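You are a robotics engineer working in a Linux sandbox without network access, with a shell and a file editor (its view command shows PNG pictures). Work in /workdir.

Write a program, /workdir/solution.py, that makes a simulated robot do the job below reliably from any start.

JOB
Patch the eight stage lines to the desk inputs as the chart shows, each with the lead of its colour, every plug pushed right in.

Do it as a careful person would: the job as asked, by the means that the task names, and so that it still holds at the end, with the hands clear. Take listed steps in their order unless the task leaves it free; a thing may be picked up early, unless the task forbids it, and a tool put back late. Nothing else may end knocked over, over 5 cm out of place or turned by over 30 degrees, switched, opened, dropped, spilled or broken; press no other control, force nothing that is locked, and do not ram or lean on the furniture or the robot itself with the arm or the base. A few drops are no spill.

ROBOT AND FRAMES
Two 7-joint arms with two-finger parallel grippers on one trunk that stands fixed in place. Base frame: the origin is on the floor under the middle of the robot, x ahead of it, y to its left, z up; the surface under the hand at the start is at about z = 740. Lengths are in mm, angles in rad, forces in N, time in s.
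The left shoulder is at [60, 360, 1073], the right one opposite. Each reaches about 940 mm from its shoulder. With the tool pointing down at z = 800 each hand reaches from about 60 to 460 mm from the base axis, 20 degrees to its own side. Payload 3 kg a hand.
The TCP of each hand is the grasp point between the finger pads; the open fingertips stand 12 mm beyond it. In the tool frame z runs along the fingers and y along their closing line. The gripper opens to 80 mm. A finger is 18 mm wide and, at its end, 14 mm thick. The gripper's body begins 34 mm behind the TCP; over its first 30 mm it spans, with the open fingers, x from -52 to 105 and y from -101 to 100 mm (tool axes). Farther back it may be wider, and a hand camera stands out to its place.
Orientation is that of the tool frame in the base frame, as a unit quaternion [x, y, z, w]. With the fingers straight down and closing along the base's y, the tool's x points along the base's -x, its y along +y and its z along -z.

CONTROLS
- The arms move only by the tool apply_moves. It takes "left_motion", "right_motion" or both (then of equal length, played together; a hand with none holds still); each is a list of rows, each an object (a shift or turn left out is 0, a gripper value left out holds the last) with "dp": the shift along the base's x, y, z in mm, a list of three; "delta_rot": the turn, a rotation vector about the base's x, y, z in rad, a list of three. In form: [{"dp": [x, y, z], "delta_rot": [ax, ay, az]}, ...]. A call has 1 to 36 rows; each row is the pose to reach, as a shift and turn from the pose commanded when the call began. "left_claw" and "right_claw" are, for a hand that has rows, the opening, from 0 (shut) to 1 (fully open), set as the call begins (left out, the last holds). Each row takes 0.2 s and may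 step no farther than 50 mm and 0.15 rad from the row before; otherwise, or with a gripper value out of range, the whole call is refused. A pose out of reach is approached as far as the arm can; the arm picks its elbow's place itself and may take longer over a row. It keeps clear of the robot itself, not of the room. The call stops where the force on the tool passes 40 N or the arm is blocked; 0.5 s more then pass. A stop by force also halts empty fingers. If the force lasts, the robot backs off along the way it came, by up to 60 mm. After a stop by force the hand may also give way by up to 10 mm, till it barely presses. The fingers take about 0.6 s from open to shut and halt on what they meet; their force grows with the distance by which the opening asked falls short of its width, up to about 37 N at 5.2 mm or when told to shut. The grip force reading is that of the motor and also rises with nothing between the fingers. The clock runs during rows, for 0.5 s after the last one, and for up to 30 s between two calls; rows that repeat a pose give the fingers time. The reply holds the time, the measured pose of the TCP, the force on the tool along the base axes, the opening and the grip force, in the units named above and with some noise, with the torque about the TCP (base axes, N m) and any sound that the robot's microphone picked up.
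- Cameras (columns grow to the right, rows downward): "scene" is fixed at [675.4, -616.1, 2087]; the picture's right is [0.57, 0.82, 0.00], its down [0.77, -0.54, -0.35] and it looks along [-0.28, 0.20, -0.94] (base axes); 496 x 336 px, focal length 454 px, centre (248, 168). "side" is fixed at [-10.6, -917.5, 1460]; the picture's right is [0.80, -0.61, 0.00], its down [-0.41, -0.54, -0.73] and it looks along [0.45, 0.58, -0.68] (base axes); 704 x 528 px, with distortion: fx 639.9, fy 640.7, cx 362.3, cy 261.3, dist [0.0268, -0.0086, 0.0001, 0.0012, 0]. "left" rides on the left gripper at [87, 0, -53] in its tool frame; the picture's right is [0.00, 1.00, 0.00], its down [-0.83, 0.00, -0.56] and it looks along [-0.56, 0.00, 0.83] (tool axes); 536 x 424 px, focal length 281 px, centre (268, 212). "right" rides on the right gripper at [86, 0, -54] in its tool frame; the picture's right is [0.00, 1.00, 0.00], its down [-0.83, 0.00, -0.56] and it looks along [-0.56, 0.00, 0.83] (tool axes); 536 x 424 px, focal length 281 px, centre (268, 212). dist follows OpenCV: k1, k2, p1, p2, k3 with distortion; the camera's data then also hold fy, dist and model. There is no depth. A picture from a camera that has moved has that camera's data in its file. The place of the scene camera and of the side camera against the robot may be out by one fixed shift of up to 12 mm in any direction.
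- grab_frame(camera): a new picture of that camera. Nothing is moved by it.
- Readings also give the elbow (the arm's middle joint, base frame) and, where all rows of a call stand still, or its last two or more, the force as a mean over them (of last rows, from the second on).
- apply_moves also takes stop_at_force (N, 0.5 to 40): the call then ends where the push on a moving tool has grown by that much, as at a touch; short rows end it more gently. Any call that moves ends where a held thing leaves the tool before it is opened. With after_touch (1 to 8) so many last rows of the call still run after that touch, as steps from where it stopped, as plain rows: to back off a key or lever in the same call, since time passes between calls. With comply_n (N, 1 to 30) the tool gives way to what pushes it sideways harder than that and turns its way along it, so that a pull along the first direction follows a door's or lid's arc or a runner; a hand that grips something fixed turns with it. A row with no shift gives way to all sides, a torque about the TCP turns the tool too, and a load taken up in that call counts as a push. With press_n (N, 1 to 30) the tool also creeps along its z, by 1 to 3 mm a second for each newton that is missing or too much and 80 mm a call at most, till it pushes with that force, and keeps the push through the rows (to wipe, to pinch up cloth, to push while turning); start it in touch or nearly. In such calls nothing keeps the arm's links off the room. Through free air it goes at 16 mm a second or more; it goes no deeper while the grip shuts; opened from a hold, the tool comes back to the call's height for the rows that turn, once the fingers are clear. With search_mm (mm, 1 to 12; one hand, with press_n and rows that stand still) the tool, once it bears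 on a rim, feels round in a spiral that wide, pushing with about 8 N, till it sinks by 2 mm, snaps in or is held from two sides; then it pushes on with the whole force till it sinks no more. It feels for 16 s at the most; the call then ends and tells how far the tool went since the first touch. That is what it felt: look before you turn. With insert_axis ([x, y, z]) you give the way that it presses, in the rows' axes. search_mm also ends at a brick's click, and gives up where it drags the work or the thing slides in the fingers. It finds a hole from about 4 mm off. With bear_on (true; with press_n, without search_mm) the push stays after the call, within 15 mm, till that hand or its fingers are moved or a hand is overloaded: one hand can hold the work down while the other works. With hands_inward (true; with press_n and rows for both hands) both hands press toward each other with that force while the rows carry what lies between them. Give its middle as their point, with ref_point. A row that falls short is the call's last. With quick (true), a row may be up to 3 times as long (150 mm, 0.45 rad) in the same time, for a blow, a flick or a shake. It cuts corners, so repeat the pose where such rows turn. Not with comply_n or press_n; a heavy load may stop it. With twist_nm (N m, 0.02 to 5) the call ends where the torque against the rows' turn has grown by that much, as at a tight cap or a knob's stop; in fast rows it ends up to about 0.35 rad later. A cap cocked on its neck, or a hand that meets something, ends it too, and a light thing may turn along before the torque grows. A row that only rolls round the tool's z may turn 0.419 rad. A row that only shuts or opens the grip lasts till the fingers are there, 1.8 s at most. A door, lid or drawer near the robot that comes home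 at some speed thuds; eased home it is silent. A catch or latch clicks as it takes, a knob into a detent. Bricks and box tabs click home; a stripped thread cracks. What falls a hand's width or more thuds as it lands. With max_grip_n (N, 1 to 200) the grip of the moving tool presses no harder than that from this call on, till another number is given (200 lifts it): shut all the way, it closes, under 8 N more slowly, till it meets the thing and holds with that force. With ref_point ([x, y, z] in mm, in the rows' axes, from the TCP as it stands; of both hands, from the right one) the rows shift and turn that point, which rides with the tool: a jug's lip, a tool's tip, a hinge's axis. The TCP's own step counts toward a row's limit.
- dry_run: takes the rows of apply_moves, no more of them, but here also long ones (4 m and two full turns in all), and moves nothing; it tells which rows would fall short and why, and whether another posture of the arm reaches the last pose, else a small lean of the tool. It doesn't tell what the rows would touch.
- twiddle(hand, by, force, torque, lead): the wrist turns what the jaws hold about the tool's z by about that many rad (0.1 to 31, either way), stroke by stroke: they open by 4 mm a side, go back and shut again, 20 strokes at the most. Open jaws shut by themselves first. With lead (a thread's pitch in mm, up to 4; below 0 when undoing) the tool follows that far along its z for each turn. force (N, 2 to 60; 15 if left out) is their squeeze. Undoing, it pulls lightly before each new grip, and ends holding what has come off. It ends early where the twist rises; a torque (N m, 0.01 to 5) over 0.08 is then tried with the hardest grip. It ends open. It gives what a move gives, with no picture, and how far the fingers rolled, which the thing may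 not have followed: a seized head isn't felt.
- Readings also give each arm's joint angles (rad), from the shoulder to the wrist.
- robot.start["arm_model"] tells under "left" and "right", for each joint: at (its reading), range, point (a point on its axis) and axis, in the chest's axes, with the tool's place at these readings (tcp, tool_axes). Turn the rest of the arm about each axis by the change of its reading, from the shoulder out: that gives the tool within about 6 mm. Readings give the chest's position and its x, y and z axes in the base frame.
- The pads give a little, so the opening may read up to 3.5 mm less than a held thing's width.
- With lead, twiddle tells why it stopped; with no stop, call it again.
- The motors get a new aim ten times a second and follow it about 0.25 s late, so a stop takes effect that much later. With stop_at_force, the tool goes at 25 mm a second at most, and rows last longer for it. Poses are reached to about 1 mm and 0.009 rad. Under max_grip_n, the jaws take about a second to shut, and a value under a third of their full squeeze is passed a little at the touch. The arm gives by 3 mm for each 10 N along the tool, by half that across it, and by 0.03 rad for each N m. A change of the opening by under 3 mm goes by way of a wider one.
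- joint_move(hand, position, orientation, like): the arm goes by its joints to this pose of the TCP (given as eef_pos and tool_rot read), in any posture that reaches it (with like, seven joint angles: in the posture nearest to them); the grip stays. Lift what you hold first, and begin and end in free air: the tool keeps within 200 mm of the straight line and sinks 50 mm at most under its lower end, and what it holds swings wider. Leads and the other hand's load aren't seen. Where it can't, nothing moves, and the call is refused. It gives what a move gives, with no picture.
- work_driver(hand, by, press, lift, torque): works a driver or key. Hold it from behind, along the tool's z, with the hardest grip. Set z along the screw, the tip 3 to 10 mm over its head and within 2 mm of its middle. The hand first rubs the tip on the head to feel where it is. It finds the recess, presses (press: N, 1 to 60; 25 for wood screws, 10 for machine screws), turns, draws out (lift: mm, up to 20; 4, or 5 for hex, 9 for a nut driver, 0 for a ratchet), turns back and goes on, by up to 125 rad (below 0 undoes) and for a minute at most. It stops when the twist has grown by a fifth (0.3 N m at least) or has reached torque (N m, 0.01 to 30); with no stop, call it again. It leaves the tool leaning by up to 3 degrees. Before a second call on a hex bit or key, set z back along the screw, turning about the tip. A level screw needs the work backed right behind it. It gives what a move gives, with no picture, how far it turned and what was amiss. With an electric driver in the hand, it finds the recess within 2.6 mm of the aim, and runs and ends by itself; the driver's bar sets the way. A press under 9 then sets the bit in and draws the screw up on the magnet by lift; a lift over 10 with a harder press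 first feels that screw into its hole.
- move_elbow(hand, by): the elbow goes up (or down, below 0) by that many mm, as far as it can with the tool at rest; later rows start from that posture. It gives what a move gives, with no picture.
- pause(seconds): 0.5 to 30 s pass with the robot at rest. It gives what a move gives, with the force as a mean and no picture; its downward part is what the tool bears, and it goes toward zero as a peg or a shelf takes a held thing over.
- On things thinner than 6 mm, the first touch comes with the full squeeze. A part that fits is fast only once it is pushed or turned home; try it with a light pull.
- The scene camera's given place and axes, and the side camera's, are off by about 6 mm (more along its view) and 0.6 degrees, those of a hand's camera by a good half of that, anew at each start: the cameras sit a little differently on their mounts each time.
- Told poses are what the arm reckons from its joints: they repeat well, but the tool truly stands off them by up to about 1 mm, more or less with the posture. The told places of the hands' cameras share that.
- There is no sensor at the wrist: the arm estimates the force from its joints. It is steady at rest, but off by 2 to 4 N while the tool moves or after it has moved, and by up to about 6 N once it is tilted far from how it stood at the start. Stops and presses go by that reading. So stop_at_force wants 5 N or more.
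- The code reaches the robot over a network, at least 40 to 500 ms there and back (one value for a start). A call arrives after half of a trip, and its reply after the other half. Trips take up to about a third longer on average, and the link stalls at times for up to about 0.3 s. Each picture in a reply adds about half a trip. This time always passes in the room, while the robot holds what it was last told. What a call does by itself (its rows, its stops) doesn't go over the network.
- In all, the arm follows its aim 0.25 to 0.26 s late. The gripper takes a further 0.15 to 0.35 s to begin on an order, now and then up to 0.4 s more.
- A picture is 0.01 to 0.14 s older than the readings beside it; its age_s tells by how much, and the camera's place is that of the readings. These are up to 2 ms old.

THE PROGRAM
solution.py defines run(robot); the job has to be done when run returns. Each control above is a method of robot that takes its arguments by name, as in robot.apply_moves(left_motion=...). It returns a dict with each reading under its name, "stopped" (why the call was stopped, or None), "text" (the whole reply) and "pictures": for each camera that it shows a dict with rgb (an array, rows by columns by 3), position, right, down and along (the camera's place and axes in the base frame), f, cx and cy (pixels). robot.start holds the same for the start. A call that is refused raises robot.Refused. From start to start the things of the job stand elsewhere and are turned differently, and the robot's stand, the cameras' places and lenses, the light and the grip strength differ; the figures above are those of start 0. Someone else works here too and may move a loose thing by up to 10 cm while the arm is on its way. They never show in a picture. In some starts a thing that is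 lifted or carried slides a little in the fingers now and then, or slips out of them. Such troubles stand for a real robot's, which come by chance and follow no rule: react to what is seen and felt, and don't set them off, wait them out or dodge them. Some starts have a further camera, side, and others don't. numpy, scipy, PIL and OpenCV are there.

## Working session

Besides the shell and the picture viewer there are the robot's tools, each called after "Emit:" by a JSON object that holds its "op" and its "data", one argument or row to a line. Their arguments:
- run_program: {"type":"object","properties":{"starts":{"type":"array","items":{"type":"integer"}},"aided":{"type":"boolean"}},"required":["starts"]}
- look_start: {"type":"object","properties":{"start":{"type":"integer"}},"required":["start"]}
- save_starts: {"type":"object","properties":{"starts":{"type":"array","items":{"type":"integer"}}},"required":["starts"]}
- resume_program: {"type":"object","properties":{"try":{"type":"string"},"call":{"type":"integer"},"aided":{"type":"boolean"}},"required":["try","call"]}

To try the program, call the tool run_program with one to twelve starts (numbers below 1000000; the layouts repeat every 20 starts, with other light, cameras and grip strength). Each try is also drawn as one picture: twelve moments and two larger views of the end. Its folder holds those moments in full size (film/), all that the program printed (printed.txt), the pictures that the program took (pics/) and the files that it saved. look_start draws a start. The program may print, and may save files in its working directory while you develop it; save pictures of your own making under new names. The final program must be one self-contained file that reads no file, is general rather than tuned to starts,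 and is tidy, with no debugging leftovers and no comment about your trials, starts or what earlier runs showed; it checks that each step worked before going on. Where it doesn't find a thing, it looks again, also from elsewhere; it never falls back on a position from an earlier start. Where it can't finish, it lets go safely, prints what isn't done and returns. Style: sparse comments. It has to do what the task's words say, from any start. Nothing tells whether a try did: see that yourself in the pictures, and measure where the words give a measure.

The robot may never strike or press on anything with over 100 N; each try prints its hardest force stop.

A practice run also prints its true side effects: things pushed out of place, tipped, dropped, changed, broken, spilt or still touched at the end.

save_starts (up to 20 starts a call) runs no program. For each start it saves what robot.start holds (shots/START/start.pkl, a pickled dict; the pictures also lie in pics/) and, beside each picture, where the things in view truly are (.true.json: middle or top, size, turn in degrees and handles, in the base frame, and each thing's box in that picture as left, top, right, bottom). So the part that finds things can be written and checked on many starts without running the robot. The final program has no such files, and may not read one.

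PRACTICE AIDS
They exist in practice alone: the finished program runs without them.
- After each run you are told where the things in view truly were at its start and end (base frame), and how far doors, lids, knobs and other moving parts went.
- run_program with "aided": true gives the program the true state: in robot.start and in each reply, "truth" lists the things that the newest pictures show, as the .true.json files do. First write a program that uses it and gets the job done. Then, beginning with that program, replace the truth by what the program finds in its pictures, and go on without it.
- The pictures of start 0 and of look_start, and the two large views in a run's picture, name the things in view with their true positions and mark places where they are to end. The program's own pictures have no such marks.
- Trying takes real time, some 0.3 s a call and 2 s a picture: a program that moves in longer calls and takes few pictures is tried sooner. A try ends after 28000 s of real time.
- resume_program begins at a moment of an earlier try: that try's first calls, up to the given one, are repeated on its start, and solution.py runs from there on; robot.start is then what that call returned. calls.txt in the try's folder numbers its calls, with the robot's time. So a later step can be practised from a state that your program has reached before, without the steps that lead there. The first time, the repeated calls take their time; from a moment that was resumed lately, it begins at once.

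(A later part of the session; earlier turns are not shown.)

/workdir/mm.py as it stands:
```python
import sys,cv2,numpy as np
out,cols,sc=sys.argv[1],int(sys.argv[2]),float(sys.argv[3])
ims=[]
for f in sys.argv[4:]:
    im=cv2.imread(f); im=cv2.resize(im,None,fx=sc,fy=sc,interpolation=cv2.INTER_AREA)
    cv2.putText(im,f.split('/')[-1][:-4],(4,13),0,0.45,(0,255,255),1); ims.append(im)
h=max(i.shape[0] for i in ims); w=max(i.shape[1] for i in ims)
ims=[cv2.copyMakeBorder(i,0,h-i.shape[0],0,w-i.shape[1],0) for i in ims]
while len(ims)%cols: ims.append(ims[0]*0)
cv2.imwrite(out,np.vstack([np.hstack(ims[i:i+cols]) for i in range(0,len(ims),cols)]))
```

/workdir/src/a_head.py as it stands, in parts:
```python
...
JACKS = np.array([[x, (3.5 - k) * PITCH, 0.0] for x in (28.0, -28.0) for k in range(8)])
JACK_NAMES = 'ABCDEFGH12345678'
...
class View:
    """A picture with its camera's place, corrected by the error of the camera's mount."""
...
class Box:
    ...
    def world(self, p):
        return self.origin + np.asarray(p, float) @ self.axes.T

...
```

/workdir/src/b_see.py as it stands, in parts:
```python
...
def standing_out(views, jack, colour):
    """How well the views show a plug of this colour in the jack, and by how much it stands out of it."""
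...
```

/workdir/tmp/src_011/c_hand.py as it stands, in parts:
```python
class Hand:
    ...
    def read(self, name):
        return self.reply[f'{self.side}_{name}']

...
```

```bash
cd /workdir && cat src/z_debug.py tmp/obs.py tmp/x2.py lg.sh mock.py t9.py
```

```text
# ---- development wrapper ----
import pickle as _pk, time as _tm
np.set_printoptions(precision=1, suppress=True, linewidth=220)
_log = open('log.txt', 'w', buffering=1)
_state = {'n': 0, 'call': 0, 't0': _tm.time(), 'job': None}


class _Robot:
    def __init__(self, robot):
        self._r, self.start, self.Refused = robot, robot.start, robot.Refused

    def __getattr__(self, name):
        def call(**kw):
            o = getattr(self._r, name)(**kw)
            _state['call'] += 1
            if 'right_eef_pos' in o and name != 'grab_frame':
                extra = [l for l in o['text'].split('\n') if not l.startswith(('time', 'left_', 'right_', 'chest', 'right joints', 'left joints', 'stops so'))]
                job = _state['job']
                p = np.array(o['right_eef_pos'])
                p = job.box.local(p) if job and job.box else p
                rows = len(kw.get('right_motion', []))
                print(f"    #{_state['call']} {name} t={o['time']:.1f} real={_tm.time() - _state['t0']:.0f} rows={rows} p={p} F={o['right_force']} w={o['right_gripper_width']} q={np.round(o['right_joint angles'], 1).tolist()}", *extra, file=_log)
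            elif name == 'dry_run':
                print(f"    #{_state['call']} dry {o['text']}", file=_log)
            if 'truth' in o:
                _state['truth'] = o['truth']
            return o
        return call


def _note(self, *what):
    _state['job'] = self
    what = list(what)
    if len(what) > 1 and isinstance(what[1], View):
        _state['n'] += 1
        view, plugs = what[1], what[2]
        name = f"n{_state['n']:03d}_{what[0].replace(' ', '_')}"
        pic = dict(rgb=view.rgb, f=view.f, cx=view.centre[0] + .5, cy=view.centre[1] + .5, position=view.told_pos,
                   right=view.told_axes[:, 0], down=view.told_axes[:, 1], along=view.told_axes[:, 2])
        _pk.dump(dict(pictures={'right': pic}, mount=self.mount, box=(self.box.origin, self.box.yaw), pose=self.hand.measured(),
                      plugs=[(p.tip, p.axis, p.score, p.colour) for p in plugs], seated=dict(self.seated), truth=_state.get('truth'),
                      width=self.hand.read('gripper_width')), open(name + '.pkl', 'wb'))
        im = view.rgb.copy()
        pr = np.array([(0, 2), (2, 3.175), (30, 3.175), (30, 7), (35, 7), (61, 7), (64, 4.5), (72, 3.3)], float)
        s, r = np.r_[pr[:, 0], pr[::-1, 0]], np.r_[pr[:, 1], -pr[::-1, 1]]
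        for p in plugs:
            uv = view.project(on_plug(view, p.tip[None], p.axis[None], s, r, 90 + 0 * s)[0])
            cv2.polylines(im, [np.rint(uv * 16).astype(np.int32)], True, (255, 0, 255), 1, cv2.LINE_AA, 4)
        cv2.imwrite(name + '.jpg', im[:, :, ::-1])
        what[0:3] = [name, [(p.colour, self.box.local(p.middle).round() if what[0] != 'held' else '', 'hd', round(np.degrees(np.arctan2(-p.axis[1], -p.axis[0]))), 'sl', round(np.degrees(np.arcsin(p.axis[2]))), round(p.score, 2)) for p in plugs]]
    elif what[0] in _SIDE_NOTES and 'side' in self.robot.start['pictures']:
        _state['n'] += 1
        cv2.imwrite(f"n{_state['n']:03d}_side_{what[0].replace(' ', '_')}.jpg", self.robot.grab_frame(camera='side')['pictures']['side']['rgb'][:, :, ::-1])
    print(*what, file=_log)


Job.note = _note
_run = run


import os as _os
_START = int(_os.getcwd().split('start')[-1]) if 'start' in _os.getcwd() else -1


def run(robot):
    globals().update(_VARIANTS.get(_START, {}))
    _run(_Robot(robot))
    print('real', round(_tm.time() - _state['t0']))


def _restore(robot, path, yaw):
    job = Job(_Robot(robot))
    o = _pk.load(open('/workdir/runs/' + path, 'rb'))
    job.mount, job.box, job.seated, job.yaw = o['mount'], Box(*o['box']), o['seated'], yaw
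    job.chart = {'red': (0, 9), 'orange': (1, 8), 'yellow': (5, 11), 'green': (2, 12), 'blue': (4, 14), 'purple': (3, 10), 'white': (6, 15), 'grey': (7, 13)}
    _state['job'] = job
    return job


def _observer(job, place=(-140, 330, 110), look=(-90, -60, 20)):
    left = Hand(job.robot._r, 'left') if 'left' in job.robot.start['pictures'] else Hand(job.robot._r, 'left')
    d = unit(np.array(look, float) - place)
    yaw = np.degrees(np.arctan2(d[1], d[0]))
    tilt = np.degrees(np.arcsin(-d[2])) - 56
    rot = job.box.tool(yaw, tilt)
    pos = job.box.world(place) - rot @ [87, 0, -53]
    left.go((pos + 150 * UP, rot), (pos, rot), opening=80)
    print('observer', left.reply['text'][-300:], left.measured()[0] - pos, file=_log)
    job.left = left


def _snap(job, tag=''):
    _state['n'] += 1
    a = job.left.picture()['rgb'][::-1, ::-1]
    b = job.hand.picture()['rgb']
    cv2.imwrite(f"o{_state['n']:03d}{tag}.jpg", np.hstack([a[40:360, 100:500], cv2.resize(b, (404, 320))])[:, :, ::-1])
    print('snap', _state['n'], tag, file=_log)


def _stepwise(job, every):
    go = job.hand.go
    def slow(*poses, step=48.0, hold=0, **kw):
        if not poses:
            return go(hold=hold, **kw)
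        todo = job.hand.steps(poses, step)
        for i in range(0, len(todo), every):
            ok = go(*todo[i:i + every], step=50, **kw)
            _snap(job)
            if not ok:
                return False
        return True
    job.hand.go = slow


def _observer(job, place=(-140, 330, 110), look=(-90, -60, 20)):
    left = Hand(job.robot._r, 'left') if 'left' in job.robot.start['pictures'] else Hand(job.robot._r, 'left')
    d = unit(np.array(look, float) - place)
    yaw = np.degrees(np.arctan2(d[1], d[0]))
    tilt = np.degrees(np.arcsin(-d[2])) - 56
    rot = job.box.tool(yaw, tilt)
    pos = job.box.world(place) - rot @ [87, 0, -53]
    left.go((pos + 150 * UP, rot), (pos, rot), opening=80)
    print('observer', left.reply['text'][-300:], left.measured()[0] - pos, file=_log)
    job.left = left


def _snap(job, tag=''):
    _state['n'] += 1
    a = job.left.picture()['rgb'][::-1, ::-1]
    b = job.hand.picture()['rgb']
    cv2.imwrite(f"o{_state['n']:03d}{tag}.jpg", np.hstack([a[40:360, 100:500], cv2.resize(b, (404, 320))])[:, :, ::-1])
    print('snap', _state['n'], tag, file=_log)


def _stepwise(job, every):
    go = job.hand.go
    def slow(*poses, step=48.0, hold=0, **kw):
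        if not poses:
            return go(hold=hold, **kw)
        todo = job.hand.steps(poses, step)
        for i in range(0, len(todo), every):
            ok = go(*todo[i:i + every], step=50, **kw)
            _snap(job)
            if not ok:
                return False
        return True
    job.hand.go = slow


def run(robot):
    if robot.start['right_gripper_width'] < 15:
        job = _restore(robot, '011_start16/n027_pick.pkl', 132.6)
        _observer(job, (-250, 250, 130), (-110, -80, 60))
        _snap(job)
        x0, y0, z0 = job.here()
        for st in (([x0+5, y0, 40], 140, 0), ([x0 + 15, y0, 100], 150, 0), ([x0 + 30, y0+10, 160], 150, 0), ([-135, y0, 160], 110, 10), ([-135, y0-10, 160], 70, 20),([-135, y0-30, 140], 30, 30), ([-135, -79, 100], 0, 36), ([-135, -79, 60], 0, 36)):
            job.hand.go(*job.route(st), stop_at_force=8)
            _snap(job)
    else:
        job = _restore(robot, '011_start16/n026_partner.pkl', 0)
        _observer(job, (-250, 150, 60), (-28, -119, 0))
        job.fly(JACKS[15] + [0, 0, 62], 90, opening=26)
        job.hand.go(job.pose(JACKS[15] + [0, 0, 29], 90), stop_at_force=20)
        job.hand.go(opening=0, max_grip_n=200)
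        _snap(job)
        for k in range(7):
            job.hand.shift(3 * UP, hold=2)
            if k%2: _snap(job)
        job.hand.shift(20 * UP)
        _snap(job)
#!/bin/bash
# lg.sh run start from [to]
sed -n "${3:-11},${4:-\$}p" /workdir/runs/$1_start$2/log.txt | sed 's/real=[0-9]* //; s/apply_moves //; s/array//g; s/np.float64//g; s/  */ /g; s/ (the readings are from after the stop); the commanded pose is now the measured one//' | cut -c1-${W:-260}
import pickle,glob,os,sys,numpy as np
from scipy.spatial.transform import Rotation as R
lib=[]
for f in sum([glob.glob(f'/workdir/runs/{d}/*.pkl') for d in sys.argv[1:]],[]):
    o=pickle.load(open(f,'rb'))
    if 'right' in o.get('pictures',{}): lib.append(o['pictures']['right'])
class M:
    class Refused(Exception): pass
    def __init__(s):
        s.start=pickle.load(open('/workdir/shots/0/start.pkl','rb')); s.o=dict(s.start)
    def apply_moves(s,**k):
        s.o=dict(s.o); s.o['text']='heard: snap'
        for h in('left','right'):
            if h+'_motion' in k:
                rows=k[h+'_motion']; assert 1<=len(rows)<=36
                last=(np.zeros(3),R.identity())
                for r in rows:
                    c=(np.array(r['dp']),R.from_rotvec(r['delta_rot']))
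                    assert np.linalg.norm(c[0]-last[0])<=50 and (c[1]*last[1].inv()).magnitude()<=.15
                    last=c
                s.o[h+'_eef_pos']=(np.array(s.o[h+'_eef_pos'])+last[0]).tolist()
                s.o[h+'_tool_rot']=(last[1]*R.from_quat(s.o[h+'_tool_rot'])).as_quat().tolist()
                if h+'_claw' in k: s.o[h+'_gripper_width']=k[h+'_claw']*80 or 13.2
        return s.o
    def dry_run(s,**k): return dict(text='every row is in reach')
    def pause(s,**k): return s.o
    def joint_move(s,hand,position,orientation,like=None):
        s.o=dict(s.o); s.o[hand+'_eef_pos']=list(position); s.o[hand+'_tool_rot']=list(orientation); return s.o
    def grab_frame(s,camera):
        if camera!='right': return dict(pictures={camera:s.start['pictures'][camera]})
        rot=R.from_quat(s.o['right_tool_rot']).as_matrix(); c=np.array(s.o['right_eef_pos'])+rot@[86,0,-54]; a=rot@[-.56,0,.83]
        return dict(pictures={'right':min(lib,key=lambda p:np.linalg.norm(p['position']-c)+150*np.linalg.norm(p['along']-a))})
os.makedirs('/workdir/tmp/mock',exist_ok=True); os.chdir('/workdir/tmp/mock'); os.system('rm -f n0* n1* n2*')
g={}; exec(compile(open('/workdir/solution.py').read(),'/workdir/solution.py','exec'),g); g['run'](M())
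import sys,glob,pickle,json,time
exec(open('src/a_head.py').read()+open('src/b_see.py').read())
np.set_printoptions(precision=1,suppress=True,linewidth=200)
def pic(f):
    d=json.load(open(f[:-4]+'.json')); d['rgb']=cv2.imread(f)[:,:,::-1]; return d
run=sys.argv[1]
fs=sorted(glob.glob(f'runs/{run}/n*.pkl'))
o=pickle.load(open(fs[0],'rb')); mount=o['mount']; box=Box(*o['box'])
ps=sorted(glob.glob(f'runs/{run}/pics/*_right.png'))[1:9]
views=[View(pic(f),mount) for f in ps]
pr=[panel_print(v,box) for v in views]
template=np.nanmedian([np.where(s>0,i,np.nan) for i,s in pr],0).astype(np.float32)
template=np.nan_to_num(template)
cv2.imwrite('tmp/o.png',template*400+128)
for f in fs:
    if 'held' in f and len(sys.argv)<3: continue
    o=pickle.load(open(f,'rb')); v=View(o['pictures']['right'],mount)
    if 'held' in f: continue
    t=time.time(); like,b=match_panel(v,box,template,6,np.arange(-1.5,1.6,0.5)); t=time.time()-t
    seen=panel_print(v,box)[1].mean()
    out=f"{f.split('/')[-1][:-4]} seen {seen:.2f} like {like:.2f} {box.local(b.origin)[:2]} {b.yaw-box.yaw:.2f}"
    if like<0.4 and seen>.25:
        like,b=match_panel(v,box,template,120,np.arange(-40,41,2)); out+=f" WIDE {like:.2f} {box.local(b.origin)[:2]} {b.yaw-box.yaw:.2f}"
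    print(out)
ends=[pickle.load(open(f,'rb')) for f in fs if 'end' in f]
vs=[View(o['pictures']['right'],mount) for o in ends]
for j,c in ends[0]['seated'].items():
    print(JACK_NAMES[j],c,[tuple(np.round(standing_out([v],box.world(JACKS[j]),c),2).tolist()) for v in vs],np.round(standing_out(vs,box.world(JACKS[j]),c),2).tolist())
```

```bash
cd /workdir && ls runs/011_start13/*.jpg | xargs -n1 basename | tr '\n' ' '; python3 mm.py tmp/o.png 2 1.2 runs/011_start13/n*_end.jpg; ./lg.sh 011 13 11 75
```

```text
n001_lead.jpg n002_pick.jpg n003_held.jpg n004_side_first_in.jpg n005_partner.jpg n006_pick.jpg n007_held.jpg n008_side_second_in.jpg n009_lead.jpg n010_pick.jpg n011_held.jpg n012_side_first_in.jpg n013_partner.jpg n014_pick.jpg n015_held.jpg n016_side_second_in.jpg n017_lead.jpg n018_pick.jpg n019_held.jpg n020_side_first_in.jpg n021_partner.jpg n022_pick.jpg n023_held.jpg n024_side_second_in.jpg n025_lead.jpg n026_pick.jpg n027_held.jpg n028_side_first_in.jpg n029_partner.jpg n030_pick.jpg n031_TROUBLE.jpg n032_partner.jpg n033_pick.jpg n034_TROUBLE.jpg n035_partner.jpg n036_pick.jpg n037_TROUBLE.jpg n038_partner.jpg n039_pick.jpg n040_TROUBLE.jpg n041_partner.jpg n042_pick.jpg n043_TROUBLE.jpg n044_end.jpg n045_end.jpg n046_end.jpg n047_end.jpg ===== yellow
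 #18 t=34.9 rows=12 p=[-91. 235.2 170. ] F=[-1.2, -0.1, 1.7] w=80.0 q=[-0.2, 0.3, 0.8, 2.0, 0.0, 1.3, 0.7]
n001_lead [('yellow', ([-156., 235., -41.]), 'hd', -91, 'sl', 3, 0.68), ('yellow', ([-117., 235., -41.]), 'hd', -88, 'sl', 4, 0.67)]
 #20 t=41.9 rows=15 p=[-117.2 240. 73.4] F=[0.8, -0.9, -1.0] w=41.9 q=[2.0, 0.8, -1.3, 2.3, 1.0, 0.9, 1.6]
n002_pick [('yellow', ([-117., 234., -40.]), 'hd', -90, 'sl', 0, 0.63)]
 #22 dry every row is in reach
grip 0.6 [-117.1 240.1 -36. ] [-90.1 0. 0. 0. 26. ] 2
 #23 t=45.0 rows=3 p=[-117.7 240. -16.1] F=[0.1, 0.3, 0.8] w=25.9 q=[1.8, 0.9, -1.0, 2.3, 1.2, 0.8, 1.5]
 #24 t=46.7 rows=1 p=[-117.5 239.4 -36.3] F=[-0.6, 0.5, 0.7] w=25.9 q=[1.8, 0.9, -1.0, 2.2, 1.3, 0.8, 1.5]
 #25 t=48.8 rows=1 p=[-117.4 239.7 -36.1] F=[0.0, 0.2, 1.9] w=13.1 q=[1.8, 0.9, -1.0, 2.2, 1.3, 0.8, 1.5]
 #26 t=54.0 rows=22 p=[-125.3 346.7 320.2] F=[-0.5, 0.9, 1.7] w=13.1 q=[2.2, 0.3, -1.5, 1.9, 0.3, 1.2, 0.6]
hanging
 #27 t=57.6 rows=13 p=[-125.3 56.6 74.7] F=[0.9, -0.1, 1.7] w=13.1 q=[2.2, 0.1, -1.8, 2.7, 0.2, 0.4, 0.2]
laid
 #28 t=59.6 rows=6 p=[-128.6 56.9 24.5] F=[-1.0, 0.9, 2.3] w=13.1 q=[2.5, -0.6, -2.2, 2.2, -0.3, 1.2, 0.5]
 #29 t=62.3 rows=9 p=[-79.7 57.3 45.4] F=[-1.7, 1.7, 1.3] w=13.4 q=[2.5, -0.3, -2.3, 2.6, -0.6, 0.4, 0.8]
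 #30 t=64.0 rows=4 p=[-84.9 56.5 45.4] F=[0.5, 0.7, -1.3] w=12.8 q=[2.5, -0.3, -2.2, 2.6, -0.6, 0.4, 0.8]
 #32 t=66.9 rows=8 p=[-27.7 16.2 77.6] F=[1.1, -0.1, -1.4] w=12.8 q=[2.2, -0.4, -2.0, 2.4, -0.6, 0.6, -0.1]
n003_held [('yellow', '', 'hd', 0, 'sl', -88, 0.77)] [ 1.8 0.5 59.8] -2.4
 #34 t=68.6 rows=1 p=[-28.1 16.4 65.8] F=[1.4, 0.5, 0.7] w=12.8 q=[2.2, -0.4, -2.1, 2.4, -0.7, 0.6, -0.1]
 #35 t=70.1 rows=1 p=[-27.9 16.2 48.2] F=[2.5, -1.1, 3.3] w=12.8 q=[2.3, -0.5, -2.1, 2.4, -0.7, 0.5, -0.1]
entered 11.6
 #36 t=72.6 rows=8 p=[-27.6 16.2 28.9] F=[0.4, -1.0, 18.2] w=12.8 q=[2.3, -0.5, -2.2, 2.4, -0.8, 0.5, -0.0] heard: snap
pushed True [ 0.9 -0.3 30.9] [0.4, -1.0, 18.2]
 #37 t=74.2 rows=4 p=[-28.6 16.1 28.9] F=[2.1, 0.4, 0.8] w=19.8 q=[2.3, -0.5, -2.2, 2.4, -0.8, 0.5, -0.0]
 #38 t=75.8 rows=3 p=[-28.4 15.9 129. ] F=[-0.6, -0.4, -0.9] w=19.8 q=[1.9, -0.3, -1.7, 2.4, -0.4, 0.7, -0.3]
first in
 #40 t=78.5 rows=7 p=[-40. 15.1 240. ] F=[0.0, 0.1, 0.4] w=19.8 q=[1.3, -0.4, -1.0, 2.4, -0.4, 1.0, 0.5]
 #41 joint_move t=81.8 rows=0 p=[-40.3 15.9 239.7] F=[2.6, -0.8, 0.7] w=19.8 q=[-0.1, -0.2, 0.3, 2.4, 0.1, 1.0, 0.2]
 #42 t=83.9 rows=4 p=[-90.1 127.4 170.2] F=[-0.7, 0.7, 0.9] w=79.7 q=[0.0, 0.1, 0.4, 2.2, 0.1, 1.3, 0.4]
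n005_partner [('yellow', ([-133., 169., -40.]), 'hd', 79, 'sl', 4, 0.67)]
 #44 t=88.6 rows=15 p=[-134.9 164.1 77.6] F=[0.7, -2.0, -0.3] w=41.6 q=[0.2, 0.1, 0.4, 2.6, -0.1, 0.5, -0.7]
n006_pick [('yellow', ([-133., 170., -42.]), 'hd', 81, 'sl', 0, 0.63)]
 #46 dry every row is in reach
grip 1.4 [-134.2 164.7 -35.3] [95.5 5. 0. 15. 46. ] 1
 #47 t=91.9 rows=4 p=[-133.8 166.6 -15.3] F=[0.8, 0.4, -0.1] w=45.4 q=[0.3, 0.4, 0.3, 2.5, -0.5, 0.4, -0.6]
 #48 t=93.5 rows=1 p=[-133.9 165.2 -35.1] F=[-1.5, -0.8, -1.0] w=45.4 q=[0.3, 0.4, 0.2, 2.5, -0.6, 0.3, -0.6]
 #49 t=97.0 rows=1 p=[-133.9 165.1 -35.1] F=[-0.9, -1.3, -0.9] w=13.1 q=[0.3, 0.4, 0.2, 2.5, -0.6, 0.3, -0.6]
 #50 t=101.8 rows=20 p=[-127.7 57.2 25.4] F=[-1.4, 0.8, 2.2] w=13.1 q=[0.1, 0.4, 0.2, 2.2, 0.1, 1.2, 0.2]
 #51 t=104.4 rows=9 p=[-78.8 57.4 46.6] F=[-0.6, 0.1, 0.9] w=13.1 q=[0.2, 0.2, 0.2, 2.6, -0.2, 0.3, 0.5]
 #52 t=106.1 rows=4 p=[-84.9 57.2 46.1] F=[1.8, 1.0, 1.1] w=12.8 q=[0.2, 0.1, 0.2, 2.6, -0.2, 0.3, 0.5]
 #54 t=110.6 rows=16 p=[ 28.5 -51.1 79.2] F=[0.3, 1.1, 1.0] w=12.8 q=[-0.0, 0.3, 0.1, 2.3, -0.0, 0.6, -1.5]
n007_held [('yellow', '', 'hd', 0, 'sl', -88, 0.81)] [ 2.3 0.5 64.4] -1.7
 #56 t=112.5 rows=1 p=[ 28.9 -51. 70.5] F=[-0.2, -0.4, 0.2] w=12.8 q=[-0.0, 0.3, 0.1, 2.3, -0.0, 0.6, -1.5]
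 #57 t=114.0 rows=1 p=[ 28.3 -50.5 53.1] F=[-0.6, 0.2, -0.7] w=12.8 q=[-0.0, 0.3, 0.1, 2.3, -0.0, 0.5, -1.5]
entered 11.4
 #58 t=116.5 rows=8 p=[ 28.8 -50. 32.4] F=[-2.9, 0.3, 9.9] w=12.8 q=[-0.0, 0.4, 0.1, 2.3, -0.0, 0.5, -1.5] heard: snap
pushed True [ 0.4 -0.2 32.1] [-2.9, 0.3, 9.9]
 #59 t=118.2 rows=4 p=[ 28.7 -50. 32.3] F=[0.0, 0.1, 0.0] w=19.8 q=[-0.0, 0.4, 0.1, 2.3, -0.0, 0.5, -1.5]
 #60 t=119.7 rows=3 p=[ 28.8 -50.1 133. ] F=[0.2, 0.6, -0.8] w=19.8 q=[-0.1, 0.2, 0.1, 2.3, 0.0, 0.7, -1.5]
second in
===== white
 #62 t=123.5 rows=12 p=[-18.4 234.5 169.8] F=[2.1, 1.3, 0.0] w=80.0 q=[0.4, 0.4, 0.2, 1.7, 0.1, 1.4, 0.5]
n009_lead [('white', ([-77., 234., -41.]), 'hd', -90, 'sl', 2, 0.69), ('white', ([-40., 234., -40.]), 'hd', -90, 'sl', 0, 0.68)]
 #64 t=128.4 rows=16 p=[-39.1 239.9 74.8] F=[0.8, 0.1, 1.3] w=41.9 q=[1.0, 0.4, -0.4, 2.2, 0.2, 0.6, 2.0]
n010_pick [('white', ([-39., 234., -41.]), 'hd', -90, 'sl', -1, 0.66)]
 #66 dry every row is in reach
grip 0.6 [-39.5 240.1 -36. ] [-89.9 0. 0. 0. 26. ] 2
 #67 t=131.8 rows=3 p=[-39.5 240. -16. ] F=[-0.6, -0.5, 0.2] w=25.9 q=[1.0, 0.6, -0.3, 2.1, 0.4, 0.5, 1.9]
 #68 t=133.4 rows=1 p=[-39.6 240.3 -36.1] F=[0.1, 0.0, -2.0] w=25.9 q=[1.0, 0.6, -0.3, 2.1, 0.4, 0.5, 1.9]
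 #69 t=135.6 rows=1 p=[-39.5 240.2 -36. ] F=[0.5, 0.5, -2.3] w=13.4 q=[1.0, 0.6, -0.3, 2.1, 0.4, 0.5, 1.9]
 #70 t=141.3 rows=23 p=[-124.3 211.1 320. ] F=[-0.8, -1.5, -1.2] w=13.4 q=[2.6, 0.6, -2.1, 2.2, 0.5, 1.3, 0.3]
hanging
 #71 t=144.7 rows=13 p=[-125.3 -78.9 75.6] F=[3.2, 0.2, -0.1] w=13.4 q=[2.1, 0.2, -2.0, 2.8, 0.4, 0.5, -0.3]
laid
```

View /workdir/tmp/o.png

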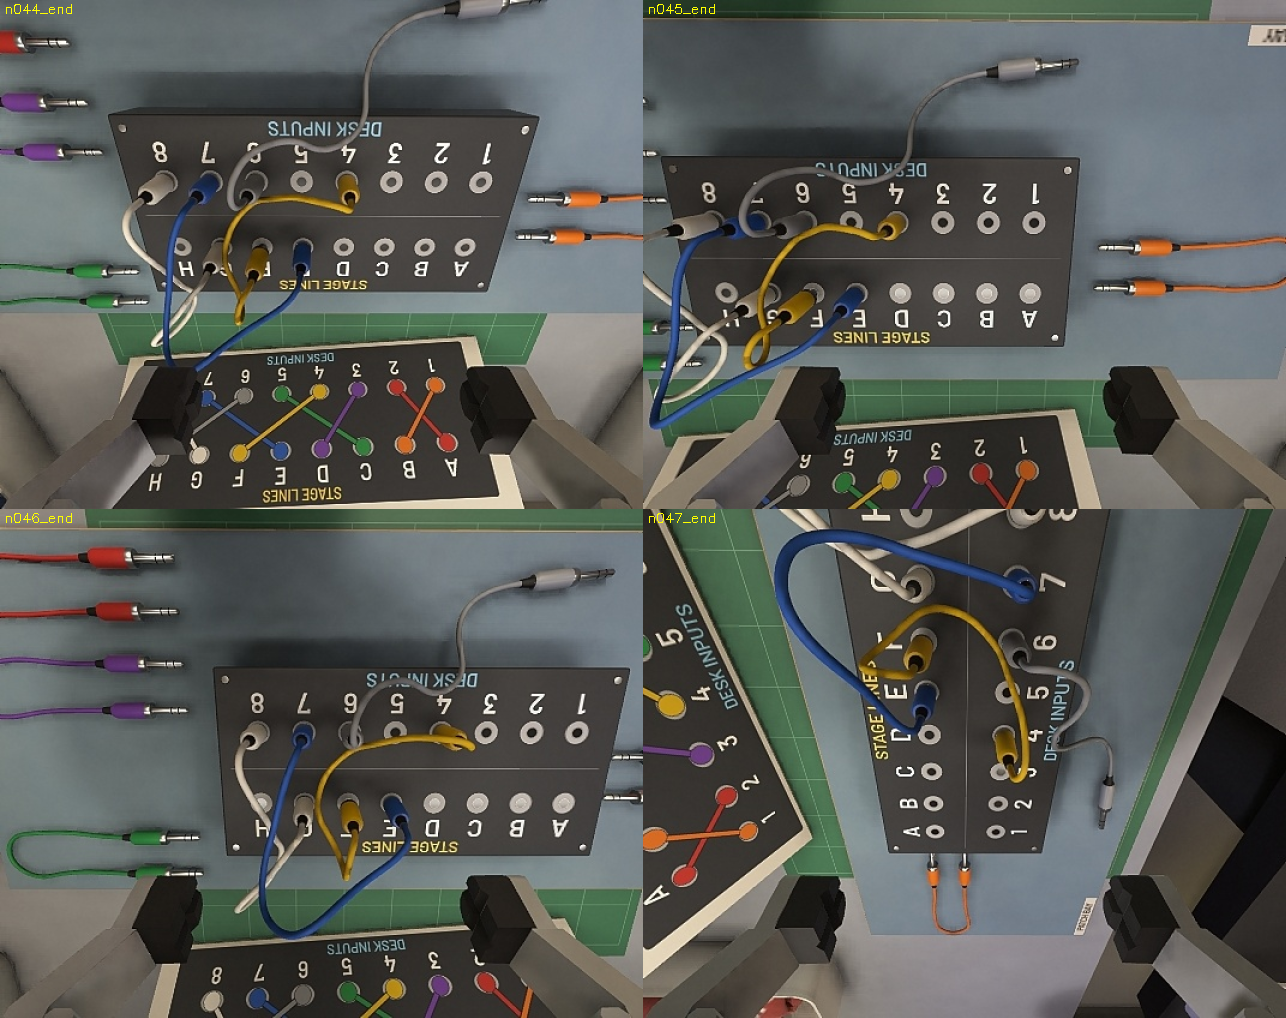

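```bash
cd /workdir && cat > t10.py <<'E'
import sys,glob,pickle,json,time
exec(open('src/a_head.py').read()+open('src/b_see.py').read())
np.set_printoptions(precision=1,suppress=True,linewidth=200)
run=sys.argv[1]
for f in sorted(glob.glob(f'runs/{run}/n*.pkl')):
    if 'held' in f: continue
    o=pickle.load(open(f,'rb')); v=View(o['pictures']['right'],o['mount']); box=Box(*o['box'])
    print(f.split('/')[-1][:-4], ' '.join(f"{JACK_NAMES[j]}:{s:.2f}/{h:.1f}" for j,c in o['seated'].items() for s,h in [standing_out([v],box.world(JACKS[j]),c)]))
E
python3 t10.py 011_start13; ls runs/011_start13 | grep -v '^n0' ; cat runs/011_start13/printed.txt | tail -20; ./lg.sh 011 13 76 140
```

```text
n001_lead 
n002_pick 
n005_partner 4:0.31/-0.5
n006_pick 4:0.00/0.0
n009_lead 4:0.00/0.0 F:0.00/0.0
n010_pick 4:0.00/0.0 F:0.00/0.0
n013_partner 4:0.59/1.0 F:0.65/10.0 8:0.38/-4.0
n014_pick 4:0.00/0.0 F:0.00/0.0 8:0.00/0.0
n017_lead 4:0.00/0.0 F:0.00/0.0 8:0.00/0.0 G:0.00/0.0
n018_pick 4:0.00/0.0 F:0.00/0.0 8:0.00/0.0 G:0.00/0.0
n021_partner 4:0.59/0.5 F:0.67/10.0 8:0.48/-3.5 G:-0.05/1.0 7:0.23/-1.5
n022_pick 4:0.00/0.0 F:0.00/0.0 8:0.00/0.0 G:0.00/0.0 7:0.00/0.0
n025_lead 4:0.00/0.0 F:0.49/11.0 8:0.46/1.0 G:0.48/0.0 7:0.27/0.0 E:0.00/0.0
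n026_pick 4:0.00/0.0 F:0.00/0.0 8:0.00/0.0 G:0.00/0.0 7:0.00/0.0 E:0.00/0.0
n029_partner 4:0.59/1.5 F:-0.05/7.0 8:0.61/0.5 G:0.09/16.0 7:0.40/0.0 E:0.55/0.0 6:0.26/-3.0
n030_pick 4:0.00/0.0 F:0.61/10.0 8:0.00/0.0 G:0.36/-4.0 7:0.00/0.0 E:0.02/-1.0 6:0.00/0.0
n031_TROUBLE 4:0.00/0.0 F:0.60/10.0 8:0.00/0.0 G:0.36/-4.0 7:0.00/0.0 E:-0.02/-1.0 6:0.00/0.0
n032_partner 4:0.59/2.0 F:-0.04/7.5 8:0.59/0.5 G:0.10/16.5 7:0.40/1.0 E:0.53/0.0 6:0.27/-3.0
n033_pick 4:0.00/0.0 F:0.60/10.0 8:0.00/0.0 G:0.40/-4.0 7:0.00/0.0 E:-0.07/-0.5 6:0.00/0.0
n034_TROUBLE 4:0.00/0.0 F:0.60/10.0 8:0.00/0.0 G:0.39/-4.0 7:0.00/0.0 E:-0.07/-0.5 6:0.00/0.0
n035_partner 4:0.60/2.0 F:0.01/6.5 8:0.61/0.5 G:0.08/17.0 7:0.40/0.5 E:0.53/0.0 6:0.28/-2.5
n036_pick 4:0.00/0.0 F:0.60/10.5 8:0.00/0.0 G:0.38/-3.0 7:0.00/0.0 E:-0.12/-0.5 6:0.00/0.0
n037_TROUBLE 4:0.00/0.0 F:0.61/10.0 8:0.00/0.0 G:0.36/-3.5 7:0.00/0.0 E:-0.11/-1.0 6:0.00/0.0
n038_partner 4:0.60/3.0 F:-0.05/9.0 8:0.59/1.5 G:0.11/16.5 7:0.41/1.0 E:0.55/1.0 6:0.27/-1.0
n039_pick 4:0.00/0.0 F:0.59/10.5 8:0.00/0.0 G:0.39/-2.5 7:0.00/0.0 E:-0.03/0.0 6:0.00/0.0
n040_TROUBLE 4:0.00/0.0 F:0.61/10.0 8:0.00/0.0 G:0.39/-3.5 7:0.00/0.0 E:-0.05/0.0 6:0.00/0.0
n041_partner 4:0.60/2.0 F:0.02/7.0 8:0.61/0.5 G:0.07/17.5 7:0.40/1.0 E:0.51/0.5 6:0.29/-3.0
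n042_pick 4:0.00/0.0 F:0.60/10.0 8:0.00/0.0 G:0.39/-3.5 7:0.00/0.0 E:-0.09/0.0 6:0.00/0.0
n043_TROUBLE 4:0.00/0.0 F:0.60/10.0 8:0.00/0.0 G:0.41/-3.5 7:0.00/0.0 E:-0.10/0.0 6:0.00/0.0
n044_end 4:0.49/2.0 F:0.61/10.5 8:0.53/1.5 G:0.28/1.5 7:0.48/0.0 E:0.46/0.5 6:0.39/1.0
n045_end 4:0.43/1.0 F:0.64/10.5 8:0.00/0.0 G:0.32/0.0 7:0.32/-0.5 E:0.50/0.5 6:0.49/1.5
n046_end 4:0.25/6.0 F:0.56/10.0 8:0.48/4.0 G:0.51/1.5 7:0.35/2.5 E:0.35/-3.5 6:0.19/-4.0
n047_end 4:0.51/-1.5 F:0.57/11.0 8:0.00/0.0 G:0.44/3.5 7:0.28/0.5 E:0.41/-4.0 6:0.47/-1.0
calls.txt
film
film.png
log.txt
pics
printed.txt
solution.py
grey failed
real 785
 #72 t=146.8 rows=6 p=[-128.2 -79.3 25.4] F=[0.2, -0.3, 1.5] w=13.4 q=[2.2, -0.6, -2.2, 2.3, -0.4, 1.3, 0.4]
 #73 t=149.4 rows=9 p=[-78.5 -78.5 46.1] F=[-1.6, 0.3, -0.4] w=13.4 q=[2.0, -0.2, -2.1, 2.7, -0.6, 0.3, 0.5]
 #74 t=151.1 rows=4 p=[-84.4 -79.5 45.9] F=[-1.0, 0.2, -0.4] w=12.8 q=[2.0, -0.2, -2.1, 2.7, -0.6, 0.3, 0.5]
 #76 t=154.2 rows=8 p=[ -27.4 -119.6 78.4] F=[1.2, 0.1, 0.3] w=12.8 q=[1.8, -0.4, -2.0, 2.5, -0.6, 0.6, -0.4]
n011_held [('white', '', 'hd', 0, 'sl', -87, 0.68)] [ 3.7 0.6 60.8] -3.2
 #78 t=155.9 rows=1 p=[ -26.8 -118.4 67.7] F=[0.5, -1.4, 0.2] w=12.8 q=[1.9, -0.4, -2.0, 2.5, -0.7, 0.6, -0.4]
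 #79 t=157.5 rows=1 p=[ -27.3 -119.5 50. ] F=[0.0, 0.4, 2.5] w=12.8 q=[1.9, -0.5, -2.1, 2.5, -0.8, 0.5, -0.3]
entered 10.9
 #80 t=159.9 rows=8 p=[ -27. -119.3 31.1] F=[-2.4, -2.2, 20.0] w=12.8 q=[2.0, -0.5, -2.2, 2.4, -0.8, 0.5, -0.3] heard: snap
pushed True [ 1.5 -0.4 29.7] [-2.4, -2.2, 20.0]
 #81 t=161.5 rows=4 p=[ -26.9 -119.3 31.1] F=[1.5, -0.5, 0.6] w=19.8 q=[2.0, -0.5, -2.2, 2.4, -0.8, 0.5, -0.3]
 #82 t=163.0 rows=3 p=[ -26.7 -119.3 131. ] F=[1.1, 2.0, 0.0] w=19.8 q=[1.5, -0.3, -1.6, 2.5, -0.5, 0.7, -0.5]
first in
 #84 t=165.6 rows=6 p=[-39.1 -99.6 241. ] F=[0.0, -0.3, 0.1] w=19.8 q=[1.0, -0.4, -1.0, 2.4, -0.4, 1.0, 0.3]
 #85 joint_move t=168.5 rows=0 p=[ -40.2 -100. 239.7] F=[-0.6, 0.2, 0.9] w=19.8 q=[-0.2, -0.2, 0.2, 2.4, 0.0, 1.0, -0.1]
 #86 t=170.5 rows=3 p=[-90.1 -8.9 170.4] F=[-1.3, -1.4, 2.0] w=80.0 q=[-0.1, 0.0, 0.3, 2.3, 0.1, 1.3, 0.1]
n013_partner [('white', ([-178., -53., -27.]), 'hd', 126, 'sl', 23, 0.72)]
 #88 t=176.2 rows=20 p=[-174.9 -57.5 90.4] F=[1.6, 0.8, 0.2] w=41.9 q=[0.2, -0.3, -0.2, 3.0, -0.1, 0.5, -2.0]
n014_pick [('white', ([-180., -55., -41.]), 'hd', 125, 'sl', 17, 0.7)]
 #90 dry every row is in reach
grip 0.3 [-177. -59.4 -35.3] [125. 5. 0. 0. 42.] 0
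 #91 t=179.5 rows=3 p=[-177.5 -57.6 -14.6] F=[0.2, -1.1, -0.6] w=41.9 q=[0.2, 0.2, -0.2, 2.9, -0.9, 0.0, -1.4]
 #92 t=181.1 rows=1 p=[-176.8 -59.3 -34.4] F=[0.6, -1.1, -0.1] w=41.9 q=[0.3, 0.3, -0.4, 2.8, -1.0, -0.0, -1.3]
 #93 t=184.5 rows=1 p=[-176.9 -59.4 -34.6] F=[1.0, -1.0, 0.0] w=13.1 q=[0.3, 0.3, -0.4, 2.8, -1.0, -0.1, -1.3]
 #94 t=190.0 rows=22 p=[-127.9 -78.5 25.1] F=[-1.4, 2.2, 1.0] w=13.1 q=[-0.5, 0.4, 0.5, 2.3, -0.2, 1.2, 0.2]
 #95 t=192.6 rows=9 p=[-78.8 -78.8 46.6] F=[-1.3, 0.7, 0.0] w=13.1 q=[-0.5, 0.1, 0.5, 2.7, -0.2, 0.3, 0.2]
 #96 t=194.2 rows=4 p=[-85.3 -79.5 46.1] F=[1.2, -0.1, -0.1] w=12.8 q=[-0.5, 0.1, 0.5, 2.7, -0.2, 0.3, 0.1]
 #98 t=198.8 rows=16 p=[ 27.7 -84.4 79. ] F=[-0.3, -0.6, 1.6] w=12.8 q=[-0.5, 0.3, 0.5, 2.3, -0.2, 0.6, -1.4]
n015_held [('white', '', 'hd', 0, 'sl', -88, 0.68)] [ 2.4 0.5 60.4] -1.9
 #100 t=200.5 rows=1 p=[ 28.5 -84.5 67.5] F=[1.3, -1.0, 0.1] w=12.8 q=[-0.5, 0.3, 0.5, 2.3, -0.2, 0.6, -1.4]
 #101 t=202.0 rows=1 p=[ 28.7 -84.6 49. ] F=[1.7, -0.1, 1.0] w=12.8 q=[-0.5, 0.4, 0.5, 2.3, -0.3, 0.5, -1.4]
entered 11.4
 #102 t=204.5 rows=8 p=[ 28.7 -84.5 28.4] F=[-3.9, -0.3, 12.7] w=12.8 q=[-0.5, 0.4, 0.4, 2.3, -0.3, 0.5, -1.4] heard: snap
pushed True [ 1. -0.2 32. ] [-3.9, -0.3, 12.7]
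 #103 t=206.2 rows=4 p=[ 28.7 -84.5 28.5] F=[0.1, -0.2, 2.3] w=19.8 q=[-0.5, 0.4, 0.4, 2.3, -0.3, 0.5, -1.4]
 #104 t=207.6 rows=3 p=[ 28.4 -85. 128.7] F=[0.8, 0.6, 0.9] w=19.8 q=[-0.6, 0.2, 0.6, 2.3, -0.1, 0.7, -1.5]
second in
===== blue
 #106 t=211.7 rows=13 p=[ 39.9 234.4 170.5] F=[-0.5, 0.0, 0.5] w=80.0 q=[0.1, 0.6, 0.5, 1.4, -0.1, 1.5, 0.6]
n017_lead [('blue', ([117., 234., -41.]), 'hd', -87, 'sl', 3, 0.64), ('blue', ([ 79., 234., -41.]), 'hd', -89, 'sl', 0, 0.63)]
 #108 t=216.4 rows=16 p=[ 78.5 239.6 74.4] F=[1.1, -0.2, 0.8] w=41.9 q=[0.6, 0.6, -0.1, 1.8, 0.1, 0.8, 2.0]
n018_pick [('blue', ([ 79., 234., -41.]), 'hd', -90, 'sl', -1, 0.6)]
 #110 dry every row is in reach
grip 0.6 [ 78.5 240.2 -36. ] [-89.9 0. 0. 0. 26. ] 2
 #111 t=219.8 rows=3 p=[ 78.6 240.2 -15.6] F=[0.0, -1.3, 1.7] w=25.9 q=[0.7, 0.8, -0.2, 1.7, 0.3, 0.7, 1.9]
 #112 t=221.5 rows=1 p=[ 78.5 240.3 -35.5] F=[0.7, -1.1, 0.3] w=25.9 q=[0.7, 0.8, -0.2, 1.7, 0.3, 0.6, 1.9]
 #113 t=223.6 rows=1 p=[ 78.5 240.4 -35.4] F=[1.0, -0.9, 0.5] w=13.4 q=[0.7, 0.8, -0.2, 1.7, 0.3, 0.6, 1.9]
 #114 t=230.2 rows=27 p=[-124.7 245.3 320.6] F=[0.4, 1.2, -1.6] w=13.1 q=[2.6, 0.5, -2.0, 2.1, 0.5, 1.3, 0.4]
hanging
 #115 t=233.7 rows=13 p=[-125.3 -44.5 75.9] F=[0.3, 1.3, 1.2] w=13.1 q=[2.2, 0.2, -2.0, 2.8, 0.4, 0.5, -0.2]
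laid
 #116 t=235.7 rows=6 p=[-128. -45.3 25. ] F=[0.3, 1.0, 1.4] w=13.1 q=[2.3, -0.6, -2.2, 2.3, -0.4, 1.3, 0.4]
 #117 t=238.3 rows=9 p=[-79.1 -44.9 46. ] F=[-0.7, 0.5, -1.2] w=13.1 q=[2.1, -0.2, -2.2, 2.7, -0.6, 0.3, 0.5]
 #118 t=239.9 rows=4 p=[-84.4 -45.1 46.1] F=[0.2, 0.3, -0.5] w=12.5 q=[2.1, -0.2, -2.1, 2.7, -0.6, 0.3, 0.5]
 #120 t=243.1 rows=8 p=[-27.8 -85.2 78.1] F=[0.9, -0.1, -0.6] w=12.5 q=[1.9, -0.4, -2.0, 2.5, -0.6, 0.6, -0.3]
n019_held [('blue', '', 'hd', 0, 'sl', -89, 0.77)] [ 1.7 0.6 69. ] -0.9
 #122 t=245.0 rows=1 p=[-26.5 -84.8 75.2] F=[1.8, -0.5, -1.1] w=12.5 q=[1.9, -0.4, -2.0, 2.5, -0.6, 0.6, -0.3]
 #123 t=246.6 rows=1 p=[-26.8 -84.7 56.9] F=[3.1, -2.7, 0.6] w=12.5 q=[2.0, -0.4, -2.1, 2.5, -0.7, 0.6, -0.3]
entered 12.0
 #124 t=249.1 rows=8 p=[-25.8 -84.3 36.8] F=[1.7, 1.3, 15.1] w=12.5 q=[2.1, -0.5, -2.2, 2.4, -0.8, 0.5, -0.2] heard: snap
pushed True [-1. -0.5 32.2] [1.7, 1.3, 15.1]
 #125 t=250.7 rows=4 p=[-26.9 -85.2 36.6] F=[0.4, 1.0, 1.2] w=19.5 q=[2.1, -0.5, -2.2, 2.4, -0.8, 0.5, -0.2]
 #126 t=252.2 rows=3 p=[-26.2 -85. 137.2] F=[1.1, 0.6, 0.6] w=19.5 q=[1.5, -0.3, -1.6, 2.5, -0.4, 0.7, -0.5]
first in
 #128 t=254.8 rows=6 p=[-40. -84.5 241. ] F=[2.7, 0.0, -0.4] w=19.5 q=[1.0, -0.4, -1.0, 2.4, -0.4, 1.0, 0.3]
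```

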